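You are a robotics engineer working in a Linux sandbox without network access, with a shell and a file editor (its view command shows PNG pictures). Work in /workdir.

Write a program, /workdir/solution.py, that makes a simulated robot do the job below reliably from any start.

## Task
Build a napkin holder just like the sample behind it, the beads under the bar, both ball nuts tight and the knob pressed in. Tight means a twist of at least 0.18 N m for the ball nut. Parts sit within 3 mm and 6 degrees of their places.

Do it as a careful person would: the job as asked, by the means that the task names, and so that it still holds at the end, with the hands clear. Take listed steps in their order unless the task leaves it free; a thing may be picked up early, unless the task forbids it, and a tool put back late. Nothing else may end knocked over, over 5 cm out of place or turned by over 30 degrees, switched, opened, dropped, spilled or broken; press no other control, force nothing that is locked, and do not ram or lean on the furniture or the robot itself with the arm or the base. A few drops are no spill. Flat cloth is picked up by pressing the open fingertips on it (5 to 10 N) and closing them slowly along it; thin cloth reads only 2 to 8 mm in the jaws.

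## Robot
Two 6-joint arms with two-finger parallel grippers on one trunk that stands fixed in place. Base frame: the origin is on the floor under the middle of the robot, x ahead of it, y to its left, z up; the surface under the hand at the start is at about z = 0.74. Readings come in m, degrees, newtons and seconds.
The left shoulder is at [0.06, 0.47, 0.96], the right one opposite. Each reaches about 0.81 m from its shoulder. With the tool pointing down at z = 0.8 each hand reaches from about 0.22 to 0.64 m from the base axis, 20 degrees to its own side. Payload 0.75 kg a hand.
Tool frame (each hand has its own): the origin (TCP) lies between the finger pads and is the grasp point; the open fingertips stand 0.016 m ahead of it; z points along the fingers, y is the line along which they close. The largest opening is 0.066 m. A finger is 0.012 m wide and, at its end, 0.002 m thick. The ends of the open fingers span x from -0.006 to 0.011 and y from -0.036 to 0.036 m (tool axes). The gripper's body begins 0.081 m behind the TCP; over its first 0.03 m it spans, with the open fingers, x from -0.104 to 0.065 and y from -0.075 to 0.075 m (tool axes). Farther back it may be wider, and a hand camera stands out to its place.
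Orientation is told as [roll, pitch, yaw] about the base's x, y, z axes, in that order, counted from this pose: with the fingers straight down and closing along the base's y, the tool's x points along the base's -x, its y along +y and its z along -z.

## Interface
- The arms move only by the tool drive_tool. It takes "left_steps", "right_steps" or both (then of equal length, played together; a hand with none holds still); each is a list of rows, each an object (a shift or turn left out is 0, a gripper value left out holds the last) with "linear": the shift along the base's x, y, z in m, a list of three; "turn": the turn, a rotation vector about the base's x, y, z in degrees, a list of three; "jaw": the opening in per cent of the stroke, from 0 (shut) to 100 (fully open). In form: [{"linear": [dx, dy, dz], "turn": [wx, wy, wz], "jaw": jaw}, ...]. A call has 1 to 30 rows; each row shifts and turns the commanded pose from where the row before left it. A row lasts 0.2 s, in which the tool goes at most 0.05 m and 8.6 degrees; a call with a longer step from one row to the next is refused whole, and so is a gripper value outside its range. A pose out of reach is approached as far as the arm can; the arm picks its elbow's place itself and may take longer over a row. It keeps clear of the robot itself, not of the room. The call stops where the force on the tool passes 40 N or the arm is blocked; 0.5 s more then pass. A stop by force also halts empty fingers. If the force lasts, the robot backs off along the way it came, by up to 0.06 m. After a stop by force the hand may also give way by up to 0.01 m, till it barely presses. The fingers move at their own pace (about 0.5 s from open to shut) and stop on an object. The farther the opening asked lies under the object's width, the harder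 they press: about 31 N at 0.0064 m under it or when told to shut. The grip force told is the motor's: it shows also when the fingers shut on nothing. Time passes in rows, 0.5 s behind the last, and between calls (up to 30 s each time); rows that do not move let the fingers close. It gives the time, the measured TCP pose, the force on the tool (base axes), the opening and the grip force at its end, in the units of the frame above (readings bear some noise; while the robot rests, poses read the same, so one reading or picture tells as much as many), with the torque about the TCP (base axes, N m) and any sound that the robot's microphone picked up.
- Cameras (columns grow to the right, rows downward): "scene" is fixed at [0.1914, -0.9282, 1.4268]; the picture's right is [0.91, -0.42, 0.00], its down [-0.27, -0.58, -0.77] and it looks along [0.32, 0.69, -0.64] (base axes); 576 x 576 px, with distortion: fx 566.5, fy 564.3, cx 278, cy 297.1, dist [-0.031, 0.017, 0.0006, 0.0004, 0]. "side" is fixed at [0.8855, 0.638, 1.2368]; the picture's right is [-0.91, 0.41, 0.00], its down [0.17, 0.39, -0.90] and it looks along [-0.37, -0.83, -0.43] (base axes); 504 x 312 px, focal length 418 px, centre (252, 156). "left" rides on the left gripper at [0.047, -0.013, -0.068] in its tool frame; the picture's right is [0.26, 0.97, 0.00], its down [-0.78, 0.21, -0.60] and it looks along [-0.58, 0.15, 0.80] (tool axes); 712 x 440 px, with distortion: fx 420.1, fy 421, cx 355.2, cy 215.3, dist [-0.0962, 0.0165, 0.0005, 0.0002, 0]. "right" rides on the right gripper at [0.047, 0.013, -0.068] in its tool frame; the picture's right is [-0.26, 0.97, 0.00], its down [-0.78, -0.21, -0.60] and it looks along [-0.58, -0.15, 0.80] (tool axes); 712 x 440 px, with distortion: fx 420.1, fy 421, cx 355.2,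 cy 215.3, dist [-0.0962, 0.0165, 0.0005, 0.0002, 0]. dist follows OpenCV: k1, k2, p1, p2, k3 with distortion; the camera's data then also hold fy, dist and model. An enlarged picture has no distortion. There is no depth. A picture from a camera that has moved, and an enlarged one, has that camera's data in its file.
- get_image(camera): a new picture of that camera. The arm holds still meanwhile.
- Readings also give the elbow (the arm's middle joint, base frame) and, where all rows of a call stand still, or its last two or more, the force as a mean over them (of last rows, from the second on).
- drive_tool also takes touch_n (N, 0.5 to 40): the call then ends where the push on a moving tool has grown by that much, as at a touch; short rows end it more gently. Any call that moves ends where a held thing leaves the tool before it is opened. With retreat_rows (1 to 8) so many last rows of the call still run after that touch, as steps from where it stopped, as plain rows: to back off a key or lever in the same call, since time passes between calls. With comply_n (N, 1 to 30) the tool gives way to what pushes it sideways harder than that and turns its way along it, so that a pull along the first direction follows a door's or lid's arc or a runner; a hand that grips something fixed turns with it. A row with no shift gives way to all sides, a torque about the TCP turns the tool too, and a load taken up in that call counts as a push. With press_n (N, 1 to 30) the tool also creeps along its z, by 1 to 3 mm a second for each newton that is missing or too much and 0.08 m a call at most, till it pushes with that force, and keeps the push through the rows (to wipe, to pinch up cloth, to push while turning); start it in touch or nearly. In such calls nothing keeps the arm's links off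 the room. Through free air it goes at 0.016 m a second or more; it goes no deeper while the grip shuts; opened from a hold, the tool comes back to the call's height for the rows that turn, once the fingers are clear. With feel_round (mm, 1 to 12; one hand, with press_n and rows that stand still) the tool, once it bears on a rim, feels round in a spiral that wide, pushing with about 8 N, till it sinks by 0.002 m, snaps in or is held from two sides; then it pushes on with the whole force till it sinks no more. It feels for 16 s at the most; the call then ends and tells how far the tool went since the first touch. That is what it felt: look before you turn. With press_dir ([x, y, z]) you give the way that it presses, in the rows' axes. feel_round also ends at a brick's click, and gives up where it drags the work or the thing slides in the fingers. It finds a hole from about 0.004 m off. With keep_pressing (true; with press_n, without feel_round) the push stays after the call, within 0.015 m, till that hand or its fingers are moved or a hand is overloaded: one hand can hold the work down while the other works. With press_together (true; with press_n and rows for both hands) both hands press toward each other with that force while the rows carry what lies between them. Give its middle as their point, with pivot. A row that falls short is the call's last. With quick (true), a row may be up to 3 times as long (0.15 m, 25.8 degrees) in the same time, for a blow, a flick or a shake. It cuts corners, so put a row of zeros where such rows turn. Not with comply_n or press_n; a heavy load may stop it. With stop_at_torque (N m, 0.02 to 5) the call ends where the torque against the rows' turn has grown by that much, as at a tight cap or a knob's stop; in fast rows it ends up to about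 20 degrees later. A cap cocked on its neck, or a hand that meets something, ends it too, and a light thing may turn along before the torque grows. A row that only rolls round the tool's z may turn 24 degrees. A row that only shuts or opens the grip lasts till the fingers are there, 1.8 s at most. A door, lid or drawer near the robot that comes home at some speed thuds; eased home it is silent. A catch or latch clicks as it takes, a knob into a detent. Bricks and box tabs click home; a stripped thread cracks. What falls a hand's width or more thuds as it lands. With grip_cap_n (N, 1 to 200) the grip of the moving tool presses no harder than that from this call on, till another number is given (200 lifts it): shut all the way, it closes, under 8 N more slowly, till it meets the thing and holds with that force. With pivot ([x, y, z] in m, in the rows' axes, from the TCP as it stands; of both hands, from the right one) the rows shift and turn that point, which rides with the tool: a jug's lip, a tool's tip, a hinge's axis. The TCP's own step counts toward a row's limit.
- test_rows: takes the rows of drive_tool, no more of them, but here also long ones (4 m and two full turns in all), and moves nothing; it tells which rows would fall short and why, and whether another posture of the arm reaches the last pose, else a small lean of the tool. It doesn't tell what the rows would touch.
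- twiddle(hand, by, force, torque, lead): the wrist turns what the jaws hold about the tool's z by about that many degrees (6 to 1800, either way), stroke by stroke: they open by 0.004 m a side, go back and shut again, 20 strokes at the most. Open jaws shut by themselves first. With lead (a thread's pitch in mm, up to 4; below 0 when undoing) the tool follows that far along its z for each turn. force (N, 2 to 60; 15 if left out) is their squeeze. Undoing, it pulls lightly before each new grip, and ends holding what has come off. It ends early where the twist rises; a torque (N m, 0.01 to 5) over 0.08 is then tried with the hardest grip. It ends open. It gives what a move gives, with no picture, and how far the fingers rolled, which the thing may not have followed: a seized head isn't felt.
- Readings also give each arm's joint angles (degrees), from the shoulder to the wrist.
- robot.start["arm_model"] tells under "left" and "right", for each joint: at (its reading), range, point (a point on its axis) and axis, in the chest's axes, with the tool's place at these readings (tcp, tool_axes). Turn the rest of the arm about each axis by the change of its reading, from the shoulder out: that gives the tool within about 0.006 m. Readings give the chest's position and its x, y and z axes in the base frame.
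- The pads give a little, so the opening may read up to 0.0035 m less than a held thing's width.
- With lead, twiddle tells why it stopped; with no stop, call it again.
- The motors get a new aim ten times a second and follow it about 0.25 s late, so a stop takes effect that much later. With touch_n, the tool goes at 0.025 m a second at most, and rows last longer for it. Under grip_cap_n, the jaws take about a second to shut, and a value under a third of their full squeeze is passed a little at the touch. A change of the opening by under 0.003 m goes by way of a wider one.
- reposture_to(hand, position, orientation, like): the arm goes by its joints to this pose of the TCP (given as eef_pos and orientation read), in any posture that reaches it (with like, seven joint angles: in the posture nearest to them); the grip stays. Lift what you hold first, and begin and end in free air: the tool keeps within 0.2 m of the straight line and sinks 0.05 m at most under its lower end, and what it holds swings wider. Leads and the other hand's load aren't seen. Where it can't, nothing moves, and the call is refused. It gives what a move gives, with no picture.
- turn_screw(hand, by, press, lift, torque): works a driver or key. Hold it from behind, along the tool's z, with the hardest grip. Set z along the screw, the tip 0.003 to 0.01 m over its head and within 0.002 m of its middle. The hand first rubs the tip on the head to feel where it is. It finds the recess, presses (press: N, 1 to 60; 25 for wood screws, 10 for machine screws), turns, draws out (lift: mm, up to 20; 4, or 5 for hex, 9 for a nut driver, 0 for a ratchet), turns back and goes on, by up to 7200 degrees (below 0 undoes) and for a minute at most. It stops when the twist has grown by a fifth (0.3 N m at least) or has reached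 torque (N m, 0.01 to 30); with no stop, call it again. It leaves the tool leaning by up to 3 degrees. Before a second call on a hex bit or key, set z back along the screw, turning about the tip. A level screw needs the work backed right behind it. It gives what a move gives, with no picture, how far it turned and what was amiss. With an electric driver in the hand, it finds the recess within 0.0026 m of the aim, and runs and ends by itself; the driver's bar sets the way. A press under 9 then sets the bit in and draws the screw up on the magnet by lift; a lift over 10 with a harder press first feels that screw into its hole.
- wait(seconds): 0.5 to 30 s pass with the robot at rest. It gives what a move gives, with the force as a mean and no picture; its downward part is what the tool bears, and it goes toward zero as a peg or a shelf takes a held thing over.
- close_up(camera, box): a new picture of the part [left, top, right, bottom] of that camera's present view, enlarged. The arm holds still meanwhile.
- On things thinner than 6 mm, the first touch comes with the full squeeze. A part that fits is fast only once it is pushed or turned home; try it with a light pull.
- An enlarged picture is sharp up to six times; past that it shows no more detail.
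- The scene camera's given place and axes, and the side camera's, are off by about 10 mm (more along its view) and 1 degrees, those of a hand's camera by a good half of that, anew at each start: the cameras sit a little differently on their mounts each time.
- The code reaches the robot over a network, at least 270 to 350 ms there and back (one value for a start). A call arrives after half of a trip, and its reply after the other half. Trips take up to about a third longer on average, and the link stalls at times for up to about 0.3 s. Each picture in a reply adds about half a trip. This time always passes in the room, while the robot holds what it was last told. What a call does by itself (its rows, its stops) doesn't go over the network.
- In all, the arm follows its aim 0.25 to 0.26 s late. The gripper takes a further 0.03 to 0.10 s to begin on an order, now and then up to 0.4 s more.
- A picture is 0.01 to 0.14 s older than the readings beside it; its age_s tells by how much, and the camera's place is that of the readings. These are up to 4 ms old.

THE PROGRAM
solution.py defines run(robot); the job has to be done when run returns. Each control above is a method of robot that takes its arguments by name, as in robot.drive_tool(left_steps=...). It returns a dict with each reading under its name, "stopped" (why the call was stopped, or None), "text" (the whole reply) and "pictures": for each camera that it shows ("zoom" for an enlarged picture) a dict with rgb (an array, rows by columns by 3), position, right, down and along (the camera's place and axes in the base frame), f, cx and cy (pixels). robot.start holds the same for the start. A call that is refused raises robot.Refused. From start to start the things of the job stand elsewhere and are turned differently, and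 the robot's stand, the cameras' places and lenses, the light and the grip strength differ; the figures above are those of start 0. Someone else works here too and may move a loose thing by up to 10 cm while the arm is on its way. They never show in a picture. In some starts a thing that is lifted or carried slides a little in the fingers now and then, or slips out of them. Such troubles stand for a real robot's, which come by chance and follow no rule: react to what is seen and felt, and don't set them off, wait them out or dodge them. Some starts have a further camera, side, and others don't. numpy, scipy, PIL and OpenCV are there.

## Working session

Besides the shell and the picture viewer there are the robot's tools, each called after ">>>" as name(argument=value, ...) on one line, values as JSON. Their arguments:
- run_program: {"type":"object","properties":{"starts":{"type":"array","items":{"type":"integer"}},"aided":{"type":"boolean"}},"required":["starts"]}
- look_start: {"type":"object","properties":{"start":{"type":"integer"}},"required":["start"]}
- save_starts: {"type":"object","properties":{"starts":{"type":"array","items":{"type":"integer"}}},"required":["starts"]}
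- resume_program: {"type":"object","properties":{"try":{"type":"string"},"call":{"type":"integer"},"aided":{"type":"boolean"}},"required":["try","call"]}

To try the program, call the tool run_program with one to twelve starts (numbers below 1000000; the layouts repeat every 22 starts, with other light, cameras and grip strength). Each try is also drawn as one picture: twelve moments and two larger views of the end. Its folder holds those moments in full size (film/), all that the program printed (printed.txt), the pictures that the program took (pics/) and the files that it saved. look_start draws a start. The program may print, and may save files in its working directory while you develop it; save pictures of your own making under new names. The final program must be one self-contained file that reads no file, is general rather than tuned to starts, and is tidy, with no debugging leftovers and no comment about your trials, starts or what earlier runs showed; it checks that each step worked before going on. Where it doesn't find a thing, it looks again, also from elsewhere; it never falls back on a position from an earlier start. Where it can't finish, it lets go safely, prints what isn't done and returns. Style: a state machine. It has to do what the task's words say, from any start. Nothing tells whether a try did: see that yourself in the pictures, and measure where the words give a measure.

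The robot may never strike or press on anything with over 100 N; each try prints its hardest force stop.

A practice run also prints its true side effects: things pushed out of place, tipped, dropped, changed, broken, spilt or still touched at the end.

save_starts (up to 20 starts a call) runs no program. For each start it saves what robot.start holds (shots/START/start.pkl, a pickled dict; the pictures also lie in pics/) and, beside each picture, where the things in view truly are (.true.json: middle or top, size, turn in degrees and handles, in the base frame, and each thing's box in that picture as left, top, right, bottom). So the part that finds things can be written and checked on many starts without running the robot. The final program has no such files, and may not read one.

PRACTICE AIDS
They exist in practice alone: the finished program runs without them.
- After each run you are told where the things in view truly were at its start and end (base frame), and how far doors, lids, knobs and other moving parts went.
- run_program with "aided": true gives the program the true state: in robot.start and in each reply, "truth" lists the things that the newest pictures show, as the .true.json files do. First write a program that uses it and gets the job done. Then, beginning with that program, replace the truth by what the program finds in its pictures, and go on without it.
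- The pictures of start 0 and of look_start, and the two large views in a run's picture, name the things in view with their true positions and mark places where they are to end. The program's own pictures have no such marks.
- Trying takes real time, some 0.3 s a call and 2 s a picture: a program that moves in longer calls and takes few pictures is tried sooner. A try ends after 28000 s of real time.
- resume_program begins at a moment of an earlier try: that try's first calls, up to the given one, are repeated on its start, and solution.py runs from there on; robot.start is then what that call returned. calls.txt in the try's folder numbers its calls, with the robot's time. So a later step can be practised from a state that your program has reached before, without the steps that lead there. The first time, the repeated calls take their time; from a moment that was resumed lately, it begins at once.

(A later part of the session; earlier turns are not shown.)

```bash
cd /workdir; cat src/h_finding.py
```

```text
# ---------------------------------------------------------------- finding things in pictures

JITTER = [mm(0, 0, 0), mm(4, 0, 0), mm(-4, 0, 0), mm(0, 4, 0), mm(0, -4, 0)]


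def around(point, distance):
    """The corners of the square of table that reaches that far from the point."""
    return vec(point[0] - distance, point[1] - distance, TABLE_Z), vec(point[0] + distance, point[1] + distance, TRAY_Z)


def tiles(view, pixels):
    """Boxes, each a third of the view across, that between them cover these pixels."""
    size = vec(view.width, view.height) // 3
    last = vec(view.width, view.height) - size
    pixels = pixels[view.shows(pixels)]
    corners = np.array(list(itertools.product(*(np.linspace(0, end, 33).round() for end in last))))
    low, high = corners + 10 * (corners > 0), corners + size - 10 * (corners < last)
    inside = ((pixels > low[:, None]) & (pixels < high[:, None])).all(2)
    left, weight, boxes = inside.any(0), 1 / inside.sum(0).clip(1) ** 2, []
    while left.any():
        best = (inside[:, left] @ weight[left]).argmax()
        left &= ~inside[best]
        boxes.append([int(edge) for edge in (*corners[best], *(corners[best] + size))])
    return boxes


def share(view, tint, size):
    """For each pixel, how much of the square of that many pixels around it has the tint."""
    return cv2.blur(view.tinted(tint).astype(np.float32), (size, size))


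def within(view, pixels):
    """What the view shows inside the outline of these pixels."""
    mask = np.zeros(view.blind.shape, np.uint8)
    if len(pixels) > 2:
        cv2.fillConvexPoly(mask, cv2.convexHull(np.round(pixels).astype(np.int32)), 1)
    return cv2.erode(mask, np.ones((3, 3), np.uint8)) > view.blind


def steep(view, points):
    """Whether the view looks down on each point steeply enough to tell what lies there."""
    sight = points - view.T[:3, 3]
    return np.linalg.norm(sight[..., :2], axis=-1) < -1.15 * sight[..., 2]


def paleness(view, pixels):
    """How light and yellow the view is at these pixels, which tells pale wood from dark."""
    u, v = np.round(pixels).astype(int).T
    light, _, yellow = np.median(view.hues()[v, u], 0)
    return light + 8 * yellow


def spot_fixture(views, fixture, members, corners, taken):
    """The best fit of a fixture between two corners that lies on none of the fixtures taken, or None."""
    coarse = overhead(views, corners[0] - mm(150, 150, 0), corners[1] + mm(150, 150, 0), 0.003)
    if fixture.tint is TEAL:
        gate = share(coarse, TEAL, 25) > 0.02
    else:
        gate = share(coarse, fixture.tint, 35) > 0.35
    for other in taken:
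        gate &= ~coarse.covered(other.members[0][0].solids, other.T)
    poses = [pose((0, 0, fixture.level), R) for R in turns(4, 180)]
    fits = []
    for _, pixel, index in sweep(coarse, members, poses, gate, 5):
        T = pose(coarse.on_level(pixel, fixture.level)[0], poses[index][:3, :3])
        if all(norm((T - fit.T)[:2, 3]) > 0.02 for fit in fits):
            fine = overhead(views, *around(T[:3, 3], 0.23), 0.0015)
            both = [locate(fine, members, T @ pose(R=R), spread((0.005, 0.005, 0.004), (0.7, 0.7, 2))) for R in HALF_TURNS[:2]]
            fits.append(max(both, key=lambda fit: fit.merit))
            if fits[-1].support > 0.8:
                break
    return max((fit for fit in fits if fit.support > 0.6 and fit.count > 100), key=lambda fit: fit.merit, default=None)


def match_part(view, world, part, T, doubt, wide=True):
    """Fit a part near T; the fit's worth joins how well its edges and its colour agree."""
    fit = locate(view, part.members, T, doubt, world.screens(view, T, part.kind.length / 2 + 0.01, part), wide)
    inside = within(view, fit.pixels)
    colour = view.tinted(part.kind.tint)[inside].sum() / (inside.sum() + 1)
    fit.worth = fit.support * min(1.0, 0.4 + colour) * min(1.0, 0.5 + fit.count / 50) - 0.008 * fit.cost
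    return fit


def identify(view, world, relief, part, pixel, turned):
    """The best fit of a loose part whose middle is seen near the pixel, turned about as the pose turned tells."""
    kind, guesses, fits = part.kind, [], []
    for level, shift in itertools.product((TABLE_Z, TRAY_Z), JITTER):
        T = relief.lay(kind, pose(view.on_level(pixel, level + turned[2, 3])[0] + shift, turned[:3, :3]))
        T = pose(view.on_level(pixel, T[2, 3])[0], T[:3, :3])
        if all(abs(T[2, 3] - other[2, 3]) > 0.003 or norm(difference(T, other)[3:]) > 5 * DEG for other in guesses):
            guesses.append(T)
    for T in guesses:
        tilt = 0.3 if np.abs(T[2, :3]).max() > 0.9999 else 4
        fit = match_part(view, world, part, T, spread((0.003, 0.003, 0.001), (tilt, tilt, 2 if kind.length > 0.05 else 8)),
                         kind.length > 0.1)
        rest = min((abs(relief.lay(kind, shifted(fit.T, shift / 2))[2, 3] - fit.T[2, 3]) for shift in JITTER))
        fit.worth -= min(0.3, 20 * max(rest - 0.003, 0))
        fits.append(fit)
    return max(fits, key=lambda fit: fit.worth)


def spot_part(view, world, part, rests, most, zone):
    """The fits of a loose part in an overhead view, the best first: away from all known parts, and where zone is true."""
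    kind = part.kind
    solids = [(thing, apply(thing.T @ M, corners)) for thing in world.things(part) for shape, M in thing.members
              for corners in shape.solids]
    known = view.covered([c for thing, c in solids if isinstance(thing, Part) or c[:, 2].max() > TABLE_Z + 0.035], SAME)
    free = view.tinted(kind.tint) & (cv2.dilate(known.astype(np.uint8), np.ones((5, 5), np.uint8)) == 0)
    gate = cv2.dilate((cv2.blur(free.astype(np.float32), (5, 5)) > 0.6).astype(np.uint8), np.ones((11, 11), np.uint8)) > known
    v, u = np.mgrid[4:view.height:8, 4:view.width:8]
    gate &= np.kron(zone(view.on_level(np.c_[u.ravel(), v.ravel()], TABLE_Z + 0.01)).reshape(u.shape), np.ones((8, 8), bool))
    poses = kind.resting(rests)
    places = sweep(view, part.members, [shifted(T, UP * (TABLE_Z + 0.008)) for T in poses], gate, most)
    relief = Relief(world.things(part)) if places else None
    fits = [identify(view, world, relief, part, pixel, poses[index]) for _, pixel, index in places]
    for fit in fits:
        inside = within(view, fit.pixels)
        fit.worth -= known[inside].sum() / (inside.sum() + 1) / 2
    return sorted(fits, key=lambda fit: -fit.worth)
```

```bash
cd /workdir; cat src/i_eyes.py
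```

```text
# ---------------------------------------------------------------- looking

WORK = vec(0.17, -0.78, TABLE_Z), vec(0.85, 0.5, TRAY_Z)     # where the arms can get at things
SURE, LIKELY = 0.8, 0.5                                      # the worth of a fit beyond doubt, and of one worth a closer look


class Eyes:
    """Takes the pictures and keeps the belief and the world in step with them."""

    def __init__(self, robot, belief, world):
        self.robot, self.belief, self.world = robot, belief, world
        self.told_scene = camera_pose(robot.start["pictures"]["scene"])
        belief.reset("scene", np.zeros(6), np.r_[0.01, 0.01, 0.015, vec(1, 1, 1) * DEG])
        self.refuted = []

    def scene_camera(self, error):
        return nudged(self.told_scene, error)

    def scene_views(self, corners=None):
        """The scene camera's picture, followed by enlargements that cover the table between two corners."""
        views = [View(self.robot.get_image(camera="scene")["pictures"]["scene"])]
        self.align(views)
        if corners is not None:
            x, y = np.meshgrid(*(np.arange(corners[0][i], corners[1][i], 0.02) for i in (0, 1)))
            for box in tiles(views[0], views[0].project(np.c_[x.ravel(), y.ravel(), np.full(x.size, TRAY_Z)])):
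                views.append(self.enlarged(box))
        return views

    def enlarged(self, box):
        view = View(self.robot.close_up(camera="scene", box=box)["pictures"]["zoom"])
        view.T = self.scene_camera(self.belief["scene"]) @ inv(self.told_scene) @ view.T
        return view

    def scene_close_up(self, point):
        """An enlargement of the scene camera's picture about a point."""
        view = self.scene_views()[0]
        middle = np.clip(view.project(point)[0], 80, (view.width - 80, view.height - 80))
        return self.enlarged([int(edge) for edge in (*(middle - 80), *(middle + 80))])

    def align(self, views):
        """Give the scene camera's views the pose that it is now believed to have."""
        change = self.scene_camera(self.belief["scene"]) @ inv(views[0].T)
        for view in views:
            view.T = change @ view.T

    def sighting(self, fixture, assumed, camera, names):
        """The pose at which the fixture appears to a camera that is assumed to stand at a given pose."""
        return (lambda *values: assumed @ inv(camera(*values[:-1])) @ level_pose(values[-1], fixture.level)), names + [fixture.name]

    def find_fixture(self, fixture, views, camera, names, corners=WORK):
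        """Search the views for a fixture, whatever was known of its place; tells whether it was found."""
        taken = [other for other in self.world.fixtures if other is not fixture and other.found]
        fit = spot_fixture(views, fixture, self.world.dressed(fixture), corners, taken)
        if fit:
            self.belief.reset(fixture.name, vec(*fit.T[:2, 3], yaw_of(fit.T)), vec(0.05, 0.05, 0.2))
            seen, noise = fit.measurement()
            self.belief.update(*self.sighting(fixture, views[0].T, camera, names), seen, noise + spread(0.0005, 0.1))
        return fit is not None

    def confirm(self, fixture, views):
        """Tells whether the scene camera's views show a fixture where it is believed to stand."""
        function, names = self.sighting(fixture, views[0].T, self.scene_camera, ["scene"])
        flat = overhead(views, *around(fixture.T[:3, 3], 0.23), 0.0015)
        fit = locate(flat, self.world.dressed(fixture), fixture.T, spread((0.004, 0.004, 0.003), (0.5, 0.5, 1.5)),
                     self.world.screens(flat, fixture.T, 0.2, fixture, *(part for part in self.world.parts if part.seat)))
        log("confirm", fixture.name, "%.2f/%d" % (fit.support, fit.count), difference(fit.T, fixture.T) * U6)  #dbg
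        if fit.support < 0.55:
            return False
        self.belief.loosen(fixture.name, vec(0.001, 0.001, 0.5 * DEG))
        seen, noise = fit.measurement()
        return self.belief.update(function, names, seen, noise + spread(0.001, 0.2), 60) < 60

    def base_drawn(self, T, rod):
        """The base has been drawn to about T by a rod, and may have turned about that more or less than foreseen."""
        self.belief.reset("base", vec(*T[:2, 3], yaw_of(T)), vec(0.003, 0.003, 0.01))
        swivel = np.r_[np.cross(UP, -T[:3, :3] @ RODS[rod])[:2], 1] * 6 * DEG
        self.belief.covariance[np.ix_(*[self.belief.slots["base"]] * 2)] += np.outer(swivel, swivel)

    def hand_view(self, arm, picture=None):
        picture = picture or self.robot.get_image(camera=arm.hand)["pictures"][arm.hand]
        arm.q = arm.agreed(arm.q, camera_pose(picture) @ inv(arm.told_mount), 0.5)
        view = View(picture)
        view.T = arm.mount
        view.blind = cv2.dilate(view.covered(finger_solids(arm.width), SAME).astype(np.uint8), np.ones((7, 7), np.uint8)) > 0
        view.T = arm.T @ arm.mount
        return view

    def learn_mount(self, arm, picture=None):
        """Tell from the outline of the fingers how the camera sits on the hand; tells whether they were made out."""
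        view = View(picture or self.robot.get_image(camera=arm.hand)["pictures"][arm.hand])
        assumed = view.T = arm.mount
        fit = locate(view, [(finger_edges(arm.width), SAME)], SAME, spread(0.007, 0.6, assumed[:3, 3], SAME))
        log("mount", arm.hand, fit.support, fit.count)  #dbg
        if fit.support > 0.5:
            seen, noise = fit.measurement()
            self.belief.update(lambda error: assumed @ inv(nudged(arm.told_mount, error)), arm.names[2:], seen,
                               noise + spread(0.0004, 0.25))
        return fit.support > 0.5

    def outline_shown(self, view, fixture, T):
        """How many points of a fixture's outline the view would show if its camera stood at T."""
        view = copy.copy(view)
        view.T = T
        members, screens = self.world.landmarks(view, fixture)
        return len(contour(view, members, fixture.T, screens)[0])

    def look(self, arm):
        """Take a picture with the hand's camera and learn from the fixtures in it; view.marks lists those made out."""
        view = self.hand_view(arm)
        camera = arm.camera_function(arm.q)
        report = []  #dbg
        for fixture in self.world.fixtures[:3]:
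            self.belief.loosen(fixture.name, fixture.loose)
            function, names = self.sighting(fixture, view.T, camera, arm.names)
            T, doubt = self.belief.predict(function, names)
            if self.outline_shown(view, fixture, view.T) < 70:
                continue
            members, screens = self.world.landmarks(view, fixture)
            floor = spread(0.0002, 0.04, view.T[:3, 3], T)
            doubt = doubt * 2 + floor * 4
            fit = locate(view, members, T, doubt, screens, np.trace(doubt[:3, :3]) > 0.003 ** 2)
            if fit.support < 0.7:
                shifted_fit = locate(view, members, T, doubt + spread((0.012, 0.012, 1e-4), (0.01, 0.01, 5)), screens)
                if shifted_fit.support > max(fit.support + 0.12, 0.65) and shifted_fit.count > 100:
                    fit = shifted_fit
                    self.belief.loosen(fixture.name, vec(0.02, 0.02, 0.15))
                    report.append("shifted")  #dbg
            seen, noise = fit.measurement()
            surprise = -1  #dbg
            if fit.support > 0.55:
                surprise = self.belief.update(function, names, seen, noise + floor, 30)
                if surprise > 30 and fit.support > 0.7:
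                    self.belief.loosen(fixture.name, vec(0.005, 0.005, 0.05))
                    surprise = self.belief.update(function, names, seen, noise + floor, 60)
                    report.append("loosened")  #dbg
                if surprise < 60:
                    view.marks.append(fixture)
                view.T = arm.T @ arm.mount
            report.append("%s %.2f/%d/%.0f" % (fixture.name, fit.support, fit.count, surprise))  #dbg
        log("look", arm.hand, *report)  #dbg
        note_view(self, arm, view)  #dbg
        return view

    def check_hold(self, view, arm):
        """Measure how the held part sits in the fingers; tells whether it could be made out."""
        part = arm.held
        pad = apply(arm.T, TIP - mm(0, 0, 3))
        fits, fit = [], None
        for shift, turn, enough in ((0.001, 2.0, 0.8), (0.004, 9.0, 0.7), (0.012, 9.0, 0)):
            axes = np.kron(np.eye(2), arm.T[:3, :3])
            turns_by = 0.02 if part.kind is NUT else vec(0.35, 1, 0.35) * turn
            doubt = carried(axes @ spread((shift, 0.0004, shift), turns_by) @ axes.T, pad, part.T[:3, 3])
            fits.append(locate(view, part.members, part.T, doubt, (), shift > 0.002))
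            fit = fits[-1] if fit is None or fits[-1].support > fit.support + 0.08 else fit
            if fit.support > enough:
                break
        log("hold", part.kind.name, [(round(f.support, 2), f.count) for f in fits], difference(inv(arm.T) @ fit.T, part.local) * U6)  #dbg
        if fit.support > 0.5:
            part.move(fit.T, arm=arm)
        note_part(part)  #dbg
        return fit.support > 0.5

    def inspect(self, view, seat, least=LIKELY):
        """Measure how high the part stands in a seat; tells whether it is there."""
        part = seat.part
        T = pose(seat.T[:3, 3] + UP * (part.T - seat.T)[2, 3], part.T[:3, :3])
        tilt = 2.5 if part.kind.length > 0.06 else 1.0
        doubt = spread((0.0005, 0.0005, 0.003), (tilt, tilt, 0.7), T[:3, 3] - UP * part.kind.depth, T)
        fit = match_part(view, self.world, part, T, doubt)
        log("inspect", part.kind.name, "%.2f %.2f/%d" % (fit.worth, fit.support, fit.count), difference(fit.T, pose(seat.T[:3, 3], T[:3, :3])) * U6)  #dbg
        if fit.worth > least:
            part.move(fit.T, seat)
        note_part(part)  #dbg
        return fit.worth > least

    def follow_nut(self, arm, seat):
        """Find the nut that the hand works on, which also tells where its rod has got to; tells whether it is there."""
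        view, nut = self.hand_view(arm), seat.part
        fit = locate(view, nut.members, nut.T, spread((0.004, 0.004, 0.003), 0.1))
        log("nut", "%.2f/%d" % (fit.support, fit.count), (fit.T - seat.T)[:3, 3] * 1e3, "in hand", apply(inv(arm.T), fit.T[:3, 3]) * 1e3)  #dbg
        note_view(self, arm, view)  #dbg
        if fit.support > 0.62:
            self.base_drawn(shifted(seat.fixture.T, (fit.T - seat.T)[:3, 3]), int(seat.local[0, 3] > 0))
            nut.move(fit.T, seat)
        note_part(nut)  #dbg
        return fit.support > 0.62

    def search(self, view, part, zone):
        """The best fit of a loose part in an overhead view, among all the ways in which it can lie."""
        kind, best = part.kind, None
        for rests in (kind.rests[:1], kind.rests[1:]):
            if rests and (best is None or best.worth < SURE):
                best = max(spot_part(view, self.world, part, rests, 4, zone) + [best] * bool(best), key=lambda fit: fit.worth, default=None)
        return best

    def refind(self, view, part, reach):
        """Find a part in a hand's picture, within reach of where it was thought to be; tells whether it is there."""
        T, world = part.T, self.world
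        fit = match_part(view, world, part, T, spread((0.002, 0.002, 0.0005), (0.7, 0.7, 1) if part.seat else (1.5, 1.5, 2)))
        log("refind", part.kind.name, "%.2f %.2f/%d" % (fit.worth, fit.support, fit.count), difference(fit.T, T) * U6)  #dbg
        seated = part.seat is not None and fit.worth > LIKELY
        if not seated and (fit.worth < SURE or part.kind.length > 0.1):
            flat = overhead([view], *around(T[:3, 3], reach + part.kind.length / 2 + 0.01), 0.001)
            rough = self.search(flat, part, lambda points: np.linalg.norm((points - T[:3, 3])[:, :2], axis=1) < reach)
            if rough:
                turned = pose(UP * nearest_rest(part.kind, rough.T)[0][2, 3], rough.T[:3, :3])
                other = identify(view, world, Relief(world.things(part)), part, view.project(rough.T[:3, 3]), turned)
                log("  other", "%.2f %.2f %.2f/%d" % (rough.worth, other.worth, other.support, other.count), difference(other.T, T) * U6)  #dbg
                fit = other if other.worth > fit.worth + 0.02 else fit
        found = fit.worth > LIKELY and fit.count > 30
        if found:
            part.move(fit.T, part.seat if seated else None)
        note_part(part)  #dbg
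        return found

    def doubted(self, kind, points):
        """Whether a part of this kind has been looked for in vain at each of the points."""
        return np.any([np.linalg.norm((points - place)[..., :2], axis=-1) < 0.015 for other, place in self.refuted if other is kind], 0)

    def find_parts(self, views, parts, margin, corners=WORK):
        """Make sure of these parts, and look for the missing ones in the rack and up to margin outside the fixtures' outline."""
        world = self.world
        flat = overhead(views, *corners, 0.001)
        for part in [part for part in parts if part.local is not None and steep(flat, part.T[:3, 3])]:
            if match_part(flat, world, part, part.T, spread((0.003, 0.003, 0.001), (0.7, 0.7, 2))).worth < 0.8 * LIKELY:
                log("gone", part.kind.name, part.T[:3, 3])  #dbg
                part.lose()
        self.find_stored(flat, parts)
        absent = set()
        for part in sorted(parts, key=lambda part: -part.kind.length):
            if part.local is None and part.kind not in absent:
                fit = self.search(flat, part, lambda points: (world.beyond(points) < margin) & steep(flat, points)
                                  & ~self.doubted(part.kind, points))
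                log("search", part.kind.name, fit and (round(float(fit.worth), 2), fit.T[:3, 3] * 1e3, fit.T[2, :3]))  #dbg
                if fit and fit.worth > (SURE if part.kind is RAIL else 0.72 if part.kind.tint in (PALE, DARK) else LIKELY):
                    part.move(fit.T)
                else:
                    absent.add(part.kind)

    def find_seated(self, view, parts, seats):
        """Look for missing parts in these seats."""
        for seat, part in itertools.product(seats, parts):
            if not seat.part and part.local is None and part.kind is seat.kind:
                part.move(seat.T, seat)
                if not self.inspect(view, seat, 0.62):
                    part.move(None)

    def find_stored(self, view, parts):
        """Look for missing parts in the rack; a spindle's wood is judged against the rack's own colour."""
        ground = view.project(apply(self.world.rack.T, BASE_AREA))
        ground = ground[view.shows(ground)]
        for seat in self.world.stores:
            kinds = SPINDLES if seat.kind in SPINDLES else [seat.kind]
            missing = [part for part in parts if part.local is None and part.kind in kinds]
            if missing and not seat.part and len(ground) > 50 and steep(view, seat.T[:3, 3]):
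                fit = match_part(view, self.world, missing[0], seat.T, spread(0.001, 0.5), False)
                v, u = np.nonzero(within(view, fit.pixels))
                if fit.support > 0.62 and fit.count > 20 and len(u):
                    pale = paleness(view, np.c_[u, v]) - paleness(view, ground) > 0.95
                    kind = min(kinds, key=lambda kind: (bool(self.doubted(kind, seat.T[:3, 3])), (kind.tint is PALE) != pale))
                    log("stored", kind.name, "%.2f %.2f" % (fit.support, paleness(view, np.c_[u, v]) - paleness(view, ground)))  #dbg
                    for part in [part for part in missing if part.kind is kind][:1]:
                        part.move(seat.T, seat)

    def sample_woods(self, view):
        """How pale each of the sample's spindles looks beside the others; not a number for those that are hidden.

        From above, their tips show in the rails' holes; a view from lower down shows their sides."""
        sample, woods = self.world.sample, []
        fit = locate(view, sample.members, sample.T, spread((0.005, 0.005, 0.002), (0.3, 0.3, 1)))
        eye = apply(inv(fit.T), view.T[:3, 3])
        overhead_view = unit(eye - UP * 0.08)[2] > 0.66
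        tip = np.array([1.2 * MM * heading(angle) for angle in range(6)]) + UP * (PALE_SPINDLE.high[2] + 0.0007)
        for shape, M in sample.members:
            if any(shape is kind.shape for kind in SPINDLES):
                side = np.outer(np.linspace(-27, 27, 28) * MM, UP) + 0.007 * unit((eye - M[:3, 3]) * vec(1, 1, 0))
                points = M[:3, 3] + (tip if overhead_view else side)
                hidden = np.any([other.hides(apply(inv(N), eye), apply(inv(N), points), 0.002) for other, N in sample.members
                                 if (other is NUT.shape if overhead_view else N is not M)], 0)
                pixels = view.project(apply(fit.T, points))
                pixels = pixels[view.shows(pixels) & ~hidden]
                woods.append(paleness(view, pixels) if len(pixels) > 5 and fit.support > 0.6 else math.nan)
        woods = np.array(woods)
        log("sample", "%.2f/%d" % (fit.support, fit.count), unit(eye - UP * 0.08)[2], woods)  #dbg
        return woods - (np.nanmin(woods) + np.nanmax(woods)) / 2 if np.isfinite(woods).sum() > 3 else woods * math.nan
```

```bash
cd /workdir; cat src/j_planner.py
```

```text
# ---------------------------------------------------------------- choosing grasps and routes


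def finger_points():
    """Points on the fingers, y counted from the pads: with each its side, and whether it is taken with the fingers open."""
    rows, knots = [], (-62, -34, -28, 16)
    for z in (16, 11, 4, -6, -18, -30, -45, -62):
        back, front, inner, outer = (np.interp(z, knots, values) for values in (
            (-24, -19, -17.5, -1.9), (26, 24, 17, 8.1), (5, 4.5, 4.2, 0), (36, 33, 21, 1.6)))
        rows += [(x * MM, side * y * MM, z * MM, side, opened) for x in np.linspace(back, front, 3 + (z < -10)) for side in (-1, 1)
                 for y, opened in ((inner, 0), ((inner + outer) / 2, 0.5), (outer, 1))]
    return np.array(rows)


FINGERS = finger_points()
BODY = np.array([(x, y, z) for xs, half, z in (((-35, -17, 0, 17, 35), 75, -81), ((-104, -86, -68, -50), 38, -92),
                                               ((30, 48, 67), 38, -66), ((85,), 38, -105))
                 for x in xs for y in np.linspace(-half, half, half // 9 + 1)]) * MM
RODS = np.array([(-ROD_X, 0, 0), (ROD_X, 0, 0)])
HOLES = np.array([(x, y, 0) for x in (-ROD_X, ROD_X) for y in HOLES_Y])
BASE_AREA = np.array(list(itertools.product(np.linspace(-98, 98, 29), np.linspace(-78, 78, 23), [0]))) * MM
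UPRIGHT = np.array([pose(R=R) for R in turns(15)])
POKES = sum((pinch(0, 1.5, tilt) for tilt in (-30, 0, 10, 20, 30, 40, 50)), [])
SHOVES = 10         # how often a part is moved in the hope that it can then be taken
AWKWARD = 9.0       # a take that costs more is better avoided
DETOUR = 4.0        # what it is worth to do without setting a part down on its way


def spread_out(poses, points):
    """The points as each of a stack of poses places them."""
    return points @ poses[:, :3, :3].transpose(0, 2, 1) + poses[:, None, :3, 3]


def marks_of(seat):
    """Points on the seat's fixture that a hand's camera had better see."""
    return apply(seat.fixture.T, BASE_AREA[::17]) if seat else None


def hand_points(poses, widths, gaps):
    sideways = FINGERS[:, 3] * (np.reshape(widths, (-1, 1)) / 2 + np.reshape(gaps, (-1, 1)) * FINGERS[:, 4])
    return spread_out(poses, FINGERS[:, :3]) + sideways[..., None] * poses[:, None, :3, 1], spread_out(poses, BODY)


def crowding(relief, poses, widths, gaps, tight=False):
    """How little room the hand has at each pose; infinite where it has none, unless it may be a tight fit."""
    fingers, body = hand_points(poses, widths, gaps)
    cost = np.zeros(len(poses))
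    for room, weight in zip(relief.rooms(fingers, 0, 1, 2, 3, 7), (20, 8, 3, 1.5, 0.5)):
        cost += np.where(room < -0.0006, weight, 0)
        cost += np.where(room < (-0.0018 if tight else -0.0006), math.inf if weight == 20 else 0, 0)
    for room, weight in zip(relief.rooms(body, 6 if tight else 9, 19), (math.inf, 1)):
        cost += np.where(room < 0.003, weight, 0)
    return cost


def options(arm, poses, grasps, relief, lift, like=None, marks=None, tight=False):
    """For each grasp that the arm can make on a part at one of these poses, and lift from there: its cost and the tool's pose.

    Poses turned like a given one are preferred, and those from which the camera sees the marks."""
    grasps = list(grasps)
    if not grasps:
        return {}
    tools = poses[None] @ np.array([grasp.T for grasp in grasps])[:, None]
    cost = np.where(tools[..., 2, 2] < -0.3, 1 + tools[..., 2, 2], np.inf)
    for height in (0, lift + 0.018):
        live = np.isfinite(cost)
        cost[live] += arm.strain(shifted(tools[live], UP * height), 4 * DEG * tight)
    if like is not None:
        cost += 3 - (tools[..., :3, :3] * like[:3, :3]).sum((-1, -2))
    live = np.isfinite(cost)
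    if marks is not None:
        cost[live] += 8 * np.maximum(0.2 - arm.outlook(shifted(tools[live], UP * lift), marks), 0)
    widths, gaps = np.array([(grasp.width, grasp.gap) for grasp in grasps])[np.nonzero(live)[0]].T
    cost[live] += crowding(relief, tools[live], widths, gaps, tight)
    return {grasp: (cost[i, j], tools[i, j]) for i, (grasp, j) in enumerate(zip(grasps, cost.argmin(1))) if np.isfinite(cost[i, j])}


class Move:
    """A part to be taken with a grasp, and where it is to go: one of some poses, in a seat or free, for good or for now."""

    def __init__(self, cost, arm, part, grasp, taking):
        self.cost, self.arm, self.part, self.grasp, self.taking = cost, arm, part, grasp, taking
        self.effort = cost
        self.spot = self.seat = self.shift = None
        self.final = False

    def to(self, cost, spot, seat=None, final=False):
        move = copy.copy(self)
        move.cost, move.spot, move.seat, move.final = self.cost + cost, spot, seat, final
        return move


def cheapest(moves):
    return min((move for move in moves if move), key=lambda move: move.cost, default=None)


class Planner:
    """Chooses which arm takes which part in which way, and where the base has to stand for that."""

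    def __init__(self, world, arms):
        self.world, self.arms = world, arms

    def distances(self, points):
        return np.stack([np.linalg.norm((points - arm.shoulder)[..., :2], axis=-1) for arm in self.arms])

    def urgency(self, seat):
        """Sorts seats: filled ones first, then those far from the rack for spindles, and for the rest those hardest to reach."""
        place = seat.T[:3, 3]
        return not seat.part, -(norm(place - self.world.rack.T[:3, 3]) if seat.kind in SPINDLES else self.distances(place).min())

    def takes(self, arm, part, relief, grasps=None, like=None):
        """The best way for the arm to get each plain grasp on the part."""
        if part.arm:
            grasp = Grasp(inv(part.local), part.grasp.width, 0.0, part.grasp.fitting)
            return {grasp: Move(0.0, arm, part, grasp, None)} if part.arm is arm else {}
        found = {}
        for grasp, (cost, T) in options(arm, part.T @ part.kind.alike, grasps or part.kind.grasps, relief, 0.022, like).items():
            plain = grasp.plain
            cost += plain.cost + grasp.cost * (grasp is not plain) + 2 * part.failed.count((arm, plain))
            found[plain] = cheapest([found.get(plain), Move(cost, arm, part, grasp, T)])
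        return found

    def all_takes(self, parts):
        """For each arm, the best way to get each plain grasp on any of the parts; and the relief with them all."""
        ground = Relief(self.world.things(*parts))
        lying = [part for part in parts if not part.arm]
        found = {arm: {} for arm in self.arms}
        for part in parts:
            relief = Relief([other for other in lying if other is not part], ground)
            for arm in self.arms:
                for plain, move in self.takes(arm, part, relief).items():
                    found[arm][plain] = cheapest([found[arm].get(plain), move])
        return found, Relief(lying, ground) if len(parts) > 1 else ground

    def releases(self, kind, spot, seat, topple):
        """The poses in which a part may be let go at a spot: as it is to lie, or aslant, so that it falls over into that."""
        if seat or not topple or kind is PLATE or kind is NUT:
            return spot @ kind.alike
        poses = [spot @ pose(R=rot(axis * angle * DEG)) for axis in np.eye(3)[:1 + kind.round] for angle in (-38, 38)]
        floor = apply(spot, kind.bulk)[:, 2].min()
        return np.vstack([shifted(T, UP * (floor - apply(T, kind.bulk)[:, 2].min())) @ kind.alike for T in poses])

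    def puts(self, takes, spot, seat, relief, topple=False):
        """The best of these takes that lets the part go at the spot."""
        if not takes:
            return None
        first = next(iter(takes.values()))
        lift = seat.entries[0] + 0.005 if seat else 0.022
        found = options(first.arm, self.releases(first.part.kind, spot, seat, topple), takes, relief, lift)
        return cheapest(takes[plain].to(cost + 2 * topple, T @ inv(plain.T), seat) for plain, (cost, T) in found.items())

    def spots(self, kind, arms, near, relief, allowed=None):
        """Free places within these arms' reach where a part can be left, the handiest first, as (pose, seat)."""
        world = self.world
        which = [self.arms.index(arm) for arm in arms]

        def score(points):
            distance = self.distances(points)[which]
            return (np.maximum(distance.max(0) - 0.44, 0) + np.maximum(0.36 - distance.min(0), 0)
                    + 0.1 * np.linalg.norm((points - near)[..., :2], axis=-1))
        if not kind.stands:
            sockets = [seat for seat in world.stores + world.seats if seat.kind in SPINDLES and kind in SPINDLES and not seat.part]
            return [(seat.T, seat) for seat in sorted(sockets, key=lambda seat: score(seat.T[:3, 3]))[:6]]
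        points = np.array(list(itertools.product(np.arange(WORK[0][0], 0.7, 0.015), np.arange(WORK[0][1], WORK[1][1], 0.015), [0])))
        points = points[world.beyond(points) < -0.005]
        points[:, 2] = relief.top(points)
        points = points[(points[:, 2] < BASE_Z + MM) & (relief.top(points, 19) < points[:, 2] + MM)]
        sole = np.array(list(itertools.product(*(np.linspace(a - 0.007, b + 0.007, int((b - a) / 0.009) + 3)
                                                 for a, b in zip(kind.low[:2], kind.high[:2])), [0])))
        found, chosen = [], []
        for point in points[np.argsort(score(points))[:900]]:
            if all(norm(point - other) > 0.028 for other in chosen):
                poses = np.array([pose(point, R) @ kind.rests[0] for R in turns(180 if kind.round else 20, 180)])
                soles = spread_out(poses, sole)
                free = ((np.abs(relief.top(soles, 7) - point[2]) < MM) & (np.abs(relief.top(soles) - point[2]) < MM)).all(1)
                free &= (world.beyond(soles) < 0.01).all(1) & (allowed(soles).all(1) if allowed else True)
                found += [(T, None) for T in poses[free]]
                chosen += [point] * int(free.any())
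                if len(chosen) == 10 or len(found) > 40:
                    break
        return found

    def route(self, seat):
        """The next move on the best way to fill a seat: straight into it, or to a place where the part is taken anew."""
        kind = seat.kind
        parts = [part for part in self.world.parts if part.kind is kind and not part.done and part.local is not None]
        takes, relief = self.all_takes([part for part in parts if part.arm] or
                                       [part for part in parts if norm((part.T - seat.T)[:2, 3]) < 0.012] or parts)
        lift, best, seating = seat.entries[0] + 0.005, None, {}
        fitting = [grasp for grasp in kind.grasps if grasp.fitting and grasp.plain is grasp]
        for arm in self.arms:
            held = [grasp for grasp in takes[arm] if grasp.fitting and grasp not in fitting]
            seating[arm] = options(arm, seat.T @ kind.alike, fitting + held, relief, lift, marks=marks_of(seat))
            best = cheapest([best] + [takes[arm][grasp].to(cost, seat.T, seat, True) for grasp, (cost, _) in seating[arm].items()
                                      if grasp in takes[arm]])
        for first, second in itertools.product(self.arms, repeat=2):
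            onward = {grasp: cost + grasp.cost for grasp, (cost, _) in seating[second].items() if grasp in fitting}
            if not takes[first] or not onward:
                continue
            least = DETOUR + cheapest(takes[first].values()).cost + min(onward.values())
            if best and best.cost < least + 1:
                continue
            for spot, socket in self.spots(kind, (first, second), seat.T[:3, 3], relief):
                again = options(second, spot @ kind.alike, onward, relief, 0.022) if socket is not seat else {}
                if again:
                    rest = DETOUR + min(cost + onward[grasp] for grasp, (cost, _) in again.items())
                    move = self.puts(takes[first], spot, socket, relief)
                    if not move or move.cost > cheapest(takes[first].values()).cost + 5:
                        move = cheapest([move, self.puts(takes[first], spot, socket, relief, True)])
                    best = cheapest([best, move and move.to(rest, move.spot, socket)])
        return best

    def stow(self, part, allowed=None):
        """The best move that leaves a part at a free and handy place."""
        takes, relief = self.all_takes([part])
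        return cheapest(self.puts(takes[arm], spot, socket, relief, topple) for arm in self.arms if takes[arm]
                        for spot, socket in self.spots(part.kind, [arm], part.T[:3, 3], relief, allowed)[:12]
                        for topple in (False, True))

    # bringing awkward parts within reach

    def prospect(self, kind, T, relief):
        """What it would cost to take a part that lies at T."""
        ghost = Part(kind)
        ghost.move(T)
        return min([move.cost for arm in self.arms for move in self.takes(arm, ghost, relief).values()] + [2 * AWKWARD])

    def surroundings(self, part):
        """The relief that will surround a part when its turn comes."""
        world = self.world
        turn = next(i for i, seat in enumerate(world.seats) if seat.kind is part.kind)
        earlier = [seat for seat in world.seats[:turn] if not seat.part]
        relief = Relief(world.things(part, *(other for other in world.parts if not other.done
                                             and any(other.kind is seat.kind for seat in earlier))))
        for seat in earlier:
            relief.add(seat.kind.shape, seat.T)
        return relief

    def stranded(self):
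        """The loose parts that could hardly be taken when their turn comes."""
        return [part for part in self.world.things(*self.world.fixtures) if not part.seat and part.shoves < 4
                and self.prospect(part.kind, part.T, self.surroundings(part)) > AWKWARD]

    def drag(self, part):
        """The best way to draw a part to where it can be taken. A ring on its edge is drawn so that it falls flat."""
        world, kind, T = self.world, part.kind, part.T
        relief, later = Relief(world.things(part)), self.surroundings(part)
        rolls = kind.round and abs(T[2, 2]) < 0.7
        topples, body = rolls and kind.length < 0.02, apply(T, 0.88 * kind.bulk)
        top = T[:3, 3] + UP * (kind.bulk * (np.abs(T[2, :3]) > 0.5) @ T[2, :3]).max()
        touches = np.vstack([pose(top) @ UPRIGHT @ grasp.T for grasp in POKES])
        best = None
        for direction in (heading(a * DEG) for a in range(0, 360, 20)):
            if rolls and abs(direction @ T[:3, 2]) < 0.85:
                continue
            effort = 0.0
            for step in range(4 if topples else 13):
                shift = direction * 0.009 * step
                way = shifted(touches, shift)
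                strain = [arm.strain(way) + arm.strain(shifted(way, UP * 0.035)) for arm in self.arms]
                effort = np.maximum(effort, strain + crowding(relief, way, 0.0, 0.0) + 1 + way[:, 2, 2])
                if (np.isinf(effort.min()) or step and relief.rooms(body + shift, 0)[0] < -0.0015
                        or world.beyond(top + shift) > max(world.beyond(top), 0) + 0.03):
                    break
                if step in ((3,) if topples else (2, 4, 6, 9, 12)):
                    end = relief.lay(kind, pose(top + shift / 2) if topples else shifted(T, shift))
                    hemmed = sum(later.rooms(apply(end, kind.bulk), margin)[0] < -0.002 for margin in (3, 7, 15, 23))
                    far = max(self.distances(end[:3, 3]).min() - 0.55, 0)
                    which, touch = np.unravel_index(effort.argmin(), effort.shape)
                    move = Move(0.5 * effort.min(), self.arms[which], part, None, touches[touch])
                    move.shift = shift
                    best = cheapest([best, move.to(self.prospect(kind, end, later) + hemmed + 20 * far + 15 * norm(shift), end)])
        return best

    # bringing the base within reach

    def unhandiness(self, poses):
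        """How badly the arms could work on the base at each of these poses."""
        world = self.world
        rods, holes = self.distances(spread_out(poses, RODS)), self.distances(spread_out(poses, HOLES))
        shared = np.minimum(holes.max(0).min(1), self.distances(np.array([seat.T[:3, 3] for seat in world.stores[:8]])).max(0).min())
        nut_side = self.distances(world.tray.T[:3, 3]).argmin()
        return (150 * np.maximum(rods.min(0) - 0.558, 0).sum(1) + 12 * np.maximum(rods[nut_side] - 0.558, 0).sum(1)
                + 50 * np.maximum(holes.min(0) - 0.635, 0).sum(1) + 50 * np.maximum(shared - 0.635, 0))

    def pulls(self):
        """The pulls on its rods that best bring the base within reach, each as the rod's index and the base's pose after it."""
        world = self.world
        best = self.unhandiness(world.base.T[None])[0] - 2.0, []
        if best[0] < 0:
            return []
        fixed = Relief(world.fixtures[1:])
        loose = Relief([part for part in world.things(*world.fixtures) if not part.seat and part.T[2, 3] < TABLE_Z + 0.0215])
        rim = BASE_AREA[(np.abs(BASE_AREA[:, :2]) > mm(97, 77)).any(1)][::2]
        steps = np.array([0.015 * heading(a * DEG) for a in range(0, 360, 20)])
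        poses, spent, histories = world.base.T[None], np.zeros(1), [[]]
        for _ in range(16):
            parent, rod, step = (index.ravel() for index in np.indices((len(poses), 2, len(steps))))
            lever_arm = np.einsum("nij,nj->ni", poses[parent, :3, :3], RODS[rod])
            grip = poses[parent, :3, 3] + lever_arm + steps[step]
            turn = np.cross(lever_arm, steps[step])[:, 2] / (0.11 ** 2 + ROD_X ** 2)
            new = poses[parent]
            new[:, :3, :3] = Rotation.from_rotvec(np.outer(turn, UP)).as_matrix() @ new[:, :3, :3]
            new[:, :3, 3] = grip - np.einsum("nij,nj->ni", new[:, :3, :3], RODS[rod])
            outline, far = spread_out(new, rim), self.distances(grip).min(0)
            cost = spent[parent] + 0.06 + 5 * np.maximum(far - 0.66, 0) + 0.15 * (loose.top(outline, 7) > TABLE_Z).any(1)
            cost += [0.5 * bool(histories[p] and histories[p][-1][0] != r) for p, r in zip(parent, rod)]
            for margin, weight in ((3, 5.0), (7, 0.5), (15, 0.1)):
                cost += weight * (fixed.top(outline, margin) > TABLE_Z).any(1)
            cost += np.where((far > 0.73) | (world.beyond(outline).max(1) > 0.025), np.inf, 0)
            total = cost + self.unhandiness(new)
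            order = np.argsort(total)[:np.isfinite(total).sum()]
            if not len(order):
                break
            cells = np.round(np.c_[new[order, :2, 3] / 0.008, np.arctan2(new[order, 1, 0], new[order, 0, 0]) / (4 * DEG)])
            order = order[np.sort(np.unique(cells, axis=0, return_index=True)[1])][:150]
            poses, spent, histories = new[order], cost[order], [histories[parent[i]] + [(rod[i], new[i])] for i in order]
            best = min(best, (total[order[0]], histories[0]), key=lambda item: item[0])
        return best[1]
```

```bash
cd /workdir; sed -n 1,250p src/k_hands.py
```

```text
# ---------------------------------------------------------------- handling

ROD_GRASPS = sum((pinch(14, floor, tilt, cost=floor / 40) for floor in (28, 55, 82) for tilt in (0, 12, 24, 36, 45)), [])
NUT_GRASPS = sum((pinch(25, 86, tilt) for tilt in (0, 12, 24, 36)), [])
PROBES = [np.zeros(3)] * 3 + [radius * MM * heading((k + radius) * 2.1) for radius in (1.1, 1.6, 2.2) for k in range(3)]
WOUND_BACK = 162 * DEG      # how far the last joint turns to each side in a stroke on a nut
NUT_DEPTH, NUT_JAW = 0.005, 0.037     # how far ahead of the tool's origin a nut is gripped, and the opening between strokes
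TIGHT = 0.18                # N m


class Hands:
    """What the arms can do: get about, look, take, put down, put in, press, screw and pull."""

    def __init__(self, world, eyes, planner):
        self.world, self.eyes, self.planner, self.arms = world, eyes, planner, planner.arms

    # getting about

    def above(self, arm, T, height, step=0.025):
        """Joint angles that rise from T by up to that height, drawn toward the shoulder as far as the arm's length asks."""
        inward, path = unit((arm.shoulder - T[:3, 3]) * vec(1, 1, 0)), []
        for z in np.linspace(0, height, math.ceil(height / step) + 1)[1:]:
            tries = (arm.joints_for(shifted(T, UP * z + inward * d), 4 * DEG) for d in np.arange(0, 0.1, 0.004))
            path += list(itertools.islice((q for q in tries if q is not None), 1))
        return path

    def headroom(self, arm, path, relief, width):
        poses = np.array([arm.tool_at(q) for q in path])
        points = list(hand_points(poses, width, 0.0))
        if arm.held:
            points.append(spread_out(poses @ arm.held.local, arm.held.kind.bulk))
        return min(relief.rooms(np.hstack(points), 19)[0].min(), clear_of_beam(poses).min() + 0.012)

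    def go(self, arm, T, jaw=None, height=0.0):
        """Go to that height over a pose: up, across at the lowest level that is clear, and down."""
        end = arm.joints_for(T, 4 * DEG)
        if end is None:
            raise Trouble(f"the {arm.hand} hand cannot get there")
        relief, width = Relief(self.world.things()), max(arm.width, jaw or 0)
        rising = [arm.planned] + self.above(arm, arm.tool_at(arm.planned), 0.2)
        sinking = ([end] + self.above(arm, T, height))[-1:]
        sinking += self.above(arm, arm.tool_at(sinking[0]), 0.2)
        ways = []
        for level in np.arange(TABLE_Z, 1.15, 0.02):
            up, down = (path[:1] + [q for q in path[1:] if arm.tool_at(q)[2, 3] < level] for path in (rising, sinking))
            if not ways or (len(up), len(down)) != (len(ways[-1][1]), len(ways[-1][2])):
                ways.append((self.headroom(arm, up[-1:] + arm.swing(up[-1], down[-1], 0.015), relief, width), up, down))
                if ways[-1][0] > 0.014:
                    break
        room, up, down = max(ways, key=lambda way: way[0])
        log("go", arm.hand, T[:3, 3], "room %.0f" % (room * 1e3), len(up), len(down))  #dbg
        if room < 0.002:
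            raise Trouble(f"the {arm.hand} hand has no clear way")
        if len(up) > 1 and jaw is not None:
            arm.drive(up[1:])
            up = up[-1:]
        arm.drive(up[1:] + up[1:][-1:] + arm.swing(up[-1], down[-1], 0.032 if arm.held else 0.044) + down[::-1], jaw)

    def park(self, arm):
        side = math.copysign(1, arm.shoulder[1])
        T = pose(arm.shoulder + vec(0.2, side * 0.1, 0.09), tool_axes(side * 1.6))
        if norm((arm.T - T)[:3, 3]) > 0.03:
            self.go(arm, T)

    def travel(self, arm, T, jaw=None, height=0.0):
        for other in self.arms:
            if other is not arm:
                self.park(other)
        self.go(arm, T, jaw, height)

    def view(self, arm, target, distance=0.3, turn=0, slope=20):
        """Look at a point from that far, turned from the arm's own direction and sloping by about so many degrees."""
        radial = math.atan2(*(target - arm.shoulder)[1::-1])
        ray = arm.mount[:3, :3] @ unit(vec(0, -0.2, 1))
        ways = np.array(list(itertools.product(range(-150, 151, 15), range(0, 51, 10), distance + vec(0, 0.04, 0.08))))
        axes = (tool_axes(radial + a * DEG, (b - 24) * DEG) for a, b, _ in ways)
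        poses = np.array([pose(target - R @ (ray * way[2] + arm.mount[:3, 3]), R) for R, way in zip(axes, ways)])
        cost = arm.strain(poses) + (((ways - (turn, slope, distance)) / (40, 15, 0.04)) ** 2).sum(1)
        cost[poses[:, 2, 3] < 0.93] = np.inf
        if not np.isfinite(cost.min()):
            return None
        self.travel(arm, poses[cost.argmin()], None if arm.held else STROKE)
        return self.eyes.look(arm)

    def nearest(self, point):
        """The arm that has something in hand, or else the one nearer to the point."""
        return min(self.arms, key=lambda arm: (not arm.held, norm(point - arm.shoulder)))

    def hover(self, arm, T, target, jaw):
        """Go to a pose over T, clear of the target, from which the camera has that in view, and look."""
        poses = np.array([shifted(T, UP * up - T[:3, 2] * back + T[:3, 0] * vec(1, 1, 0) * aside)
                          for up in (0, 0.018, 0.036, 0.06, 0.09) for back in (0, 0.02, 0.04) for aside in (0, 0.025, 0.05)])
        seen = np.array([apply(inv(P @ arm.mount), target) for P in poses])
        relief, height = Relief(self.world.things()), poses[:, 2, 3] - T[2, 3]
        low = height < max(0.034, relief.top(target, 3) + 0.012 - apply(T, TIP)[2])
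        cost = (np.maximum(np.abs(np.arctan2(seen[:, 1], seen[:, 2])) / DEG - 17, 0) / 4) ** 2 + 9 * low
        cost += 15 * np.linalg.norm((poses - T)[:, :3, 3], axis=1)
        cost += arm.strain(poses) + crowding(relief, shifted(poses, -UP * 0.012), jaw, 0.0)
        self.travel(arm, poses[cost.argmin()] if np.isfinite(cost.min()) else shifted(T, UP * 0.04), jaw)
        return self.eyes.look(arm)

    def sight(self, arm, fixture, insist=True):
        """Make sure of how the held part sits and of the fixture's place, if need be from nearby where more of that shows."""
        eyes, start = self.eyes, arm.tool_at(arm.planned)
        view = eyes.look(arm)
        if arm.held:
            eyes.check_hold(view, arm)
            if arm.width < arm.held.grasp.width - 0.0036:
                raise Trouble(f"the {arm.held.kind.name} has slid in the fingers")
        if fixture in view.marks or not insist and eyes.outline_shown(view, fixture, view.T) < 150:
            return
        relief, gaze, choices = Relief(self.world.things()), view.rays(view.centre - (0, 0.35 * view.f[1]))[0], []
        for up, share in itertools.product((0.03, 0.06, 0.1), (0, 0.25, 0.5, 0.75, 1)):
            offset = (fixture.T - view.T)[:3, 3] - UP * up
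            shift = UP * up + share * (offset - gaze * offset[2] / min(gaze[2], -0.4)) * vec(1, 1, 0)
            q = arm.joints_for(shifted(start, shift))
            if q is not None and self.headroom(arm, [q], relief, arm.width) > 0.004:
                shown = eyes.outline_shown(view, fixture, shifted(view.T, shift))
                choices.append((1000 * norm(shift) - min(shown, 220), shifted(start, shift)))
        for _, T in sorted(choices, key=lambda choice: choice[0])[:6:2]:
            self.go(arm, T)
            if fixture in eyes.look(arm).marks:
                return self.go(arm, start, height=0.008)
        raise Trouble(f"the {fixture.name} is not where it was")

    def poise(self, arm, T):
        """From nearby, come over the pose and down into it, ready to go on down."""
        q, offset = arm.joints_for(T, 6 * DEG), apply(arm.T, TIP) - apply(T, TIP)
        if q is None:
            raise Trouble(f"the {arm.hand} hand cannot get there")
        over = arm.joints_for(shifted(T, UP * offset[2]), 6 * DEG) if offset[2] > 0.012 and norm(offset[:2]) > 0.005 else None
        path = [] if over is None else arm.swing(arm.planned, over, 0.025) + [over]
        arm.drive(path + arm.swing(arm.planned if over is None else over, q, 0.025), run_up=arm.sides(q, -UP))

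    def lower(self, arm, depth, pace=0.004):
        count = max(math.ceil(abs(depth) / pace), 1)
        if arm.slide([-UP * depth / count] * count, rest=1)["stopped"]:
            raise Trouble(f"the {arm.hand} hand ran into something")

    def rise(self, arm, height):
        """Go straight up by that height, however far the command had been ahead of the tool."""
        arm.planned = arm.q
        arm.drive(self.above(arm, arm.T, height, 0.006), rest=1)

    def descend(self, arm, point, level, pace=0.005):
        """Go down till the point of the tool is at the level or is held up; tells by how much it stays above."""
        spare, depth = 0.008, apply(arm.T, point)[2] - level
        for _ in range(4):
            if depth < 0.0008 or spare < 0:
                break
            self.lower(arm, depth, pace)
            depth = apply(arm.T, point)[2] - level
            spare -= depth
        return depth

    def come_down(self, arm, T, point, within=0.0008, clear=0.0):
        """Go straight down into the pose from above it, where the tool is clear; tells by how much the tool stays short."""
        self.poise(arm, shifted(T, UP * max(clear, 0.02)))
        if clear > 0.02:
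            arm.settle(shifted(T, UP * clear), point, 0.002)
            self.lower(arm, clear - 0.02, 0.007)
        arm.settle(shifted(T, UP * 0.02), point, within)
        short = self.descend(arm, point, apply(T, point)[2])
        log("down", difference(arm.T @ pose(point), T @ pose(point)) * U6, arm.force)  #dbg
        return short

    # taking and leaving

    def regard(self, view, part, reach=0.03):
        """Make sure of a loose part's place in a view."""
        if not self.eyes.refind(view, part, reach):
            self.eyes.refuted.append((part.kind, part.T[:3, 3]))
            part.lose()
            raise Trouble(f"a {part.kind.name} is not where it was")

    def pick(self, move):
        """Take the part, or find that it lies otherwise than the move supposed."""
        arm, part, plain = move.arm, move.part, move.grasp.plain
        for _ in range(3):
            self.regard(self.hover(arm, move.taking, apply(move.taking, TIP), plain.width + 2 * move.grasp.gap + 0.001), part)
            grasps = [grasp for grasp in part.kind.grasps if grasp.plain is plain]
            new = self.planner.takes(arm, part, Relief(self.world.things(part)), grasps, move.taking).get(plain)
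            if not new or new.effort > move.effort + 2.5:
                return False
            change, gap = difference(new.taking, move.taking), move.grasp.gap
            move.taking, move.grasp = new.taking, new.grasp
            if norm(change[:3]) < 0.01 and norm(change[3:]) < 16 * DEG and gap == move.grasp.gap:
                break
        part.failed.append((arm, plain))
        clear = apply(part.T, part.kind.bulk)[:, 2].max() + 0.008 - apply(move.taking, TIP)[2]
        if self.come_down(arm, move.taking, TIP, clear=clear * (clear > 0.024)) > 0.0025:
            raise Trouble(f"the fingers did not get down beside the {part.kind.name}")
        if abs(apply(inv(arm.T) @ move.taking, TIP)[1]) > 0.0016:
            arm.planned = arm.q
            arm.drive(arm.straight(arm.T, move.taking, 0.002) or [], rest=1)
            log("centred", difference(arm.T @ pose(TIP), move.taking @ pose(TIP)) * U6, "y %.1f" % (apply(inv(arm.T) @ move.taking, TIP)[1] * 1e3), arm.force)  #dbg
        gentle = part.seat is not None and move.grasp is not plain
        arm.play([], 0.0, **({"grip_cap_n": 5} if gentle else {}))
        log("grip %.1f %.1f" % (arm.width * 1e3, arm.squeeze), difference(arm.T, move.taking) * U6, arm.force)  #dbg
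        if not -0.0042 < arm.width - plain.width < 0.001 + 0.004 * gentle:
            arm.play([], plain.width + 2 * move.grasp.gap, grip_cap_n=200)
            raise Trouble(f"the fingers did not close on the {part.kind.name}")
        offset = apply(inv(arm.T) @ move.taking, TIP) - TIP
        part.move(arm.T @ pose(offset * vec(1, 0, 1)) @ inv(plain.T), arm=arm)
        part.grasp = plain
        self.rise(arm, 0.022)
        log("lift", difference(arm.T, move.taking) * U6, arm.force)  #dbg
        if gentle:
            arm.play([], 0.0, grip_cap_n=200)
        part.failed.pop()
        return True

    def letting_go(self, arm, spot, lift, seat=None):
        """The tool's pose that has the held part at the spot, in the handiest of the turns that are alike."""
        part = arm.held
        grasp = Grasp(inv(part.local), part.grasp.width)
        found = options(arm, spot @ part.kind.alike, [grasp], Relief(self.world.things()), lift, marks=marks_of(seat), tight=True)
        if not found:
            raise Trouble(f"the {part.kind.name} cannot be put there as it is held")
        return found[grasp][1]

    def let_go(self, arm, T, seat=None):
        part = arm.held
        arm.relax(0.0)
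        part.move(T, seat)
        arm.play([], part.grasp.width + 0.008)

    def set_down(self, arm, spot):
        part = arm.held
        self.travel(arm, self.letting_go(arm, spot, 0.022), height=0.04)
        self.eyes.check_hold(self.eyes.look(arm), arm)
        if self.come_down(arm, self.letting_go(arm, spot, 0.022), part.local[:3, 3], 0.003) > 0.004:
            raise Trouble(f"the {part.kind.name} met something on its way down")
        self.let_go(arm, Relief(self.world.things()).lay(part.kind, part.T))
        self.rise(arm, 0.02)

    def drag(self, move):
        """Draw a part along the table under the shut fingertips, or find that it lies otherwise than the move supposed."""
        arm, part, before = move.arm, move.part, move.part.T
        self.regard(self.hover(arm, move.taking, before[:3, 3], 0.0), part)
        slip, shift = (part.T - before)[:3, 3], move.shift
        if norm(slip) > 0.005 or abs(abs(part.T[2, 2]) - abs(before[2, 2])) > 0.3:
            return
        self.come_down(arm, shifted(move.taking, slip - UP * 0.0015), TIP)
        path = arm.straight(arm.T, shifted(arm.T, shift), 0.005)
        if not path:
            raise Trouble(f"the {arm.hand} hand cannot get there")
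        arm.planned, start = arm.q, arm.T
```

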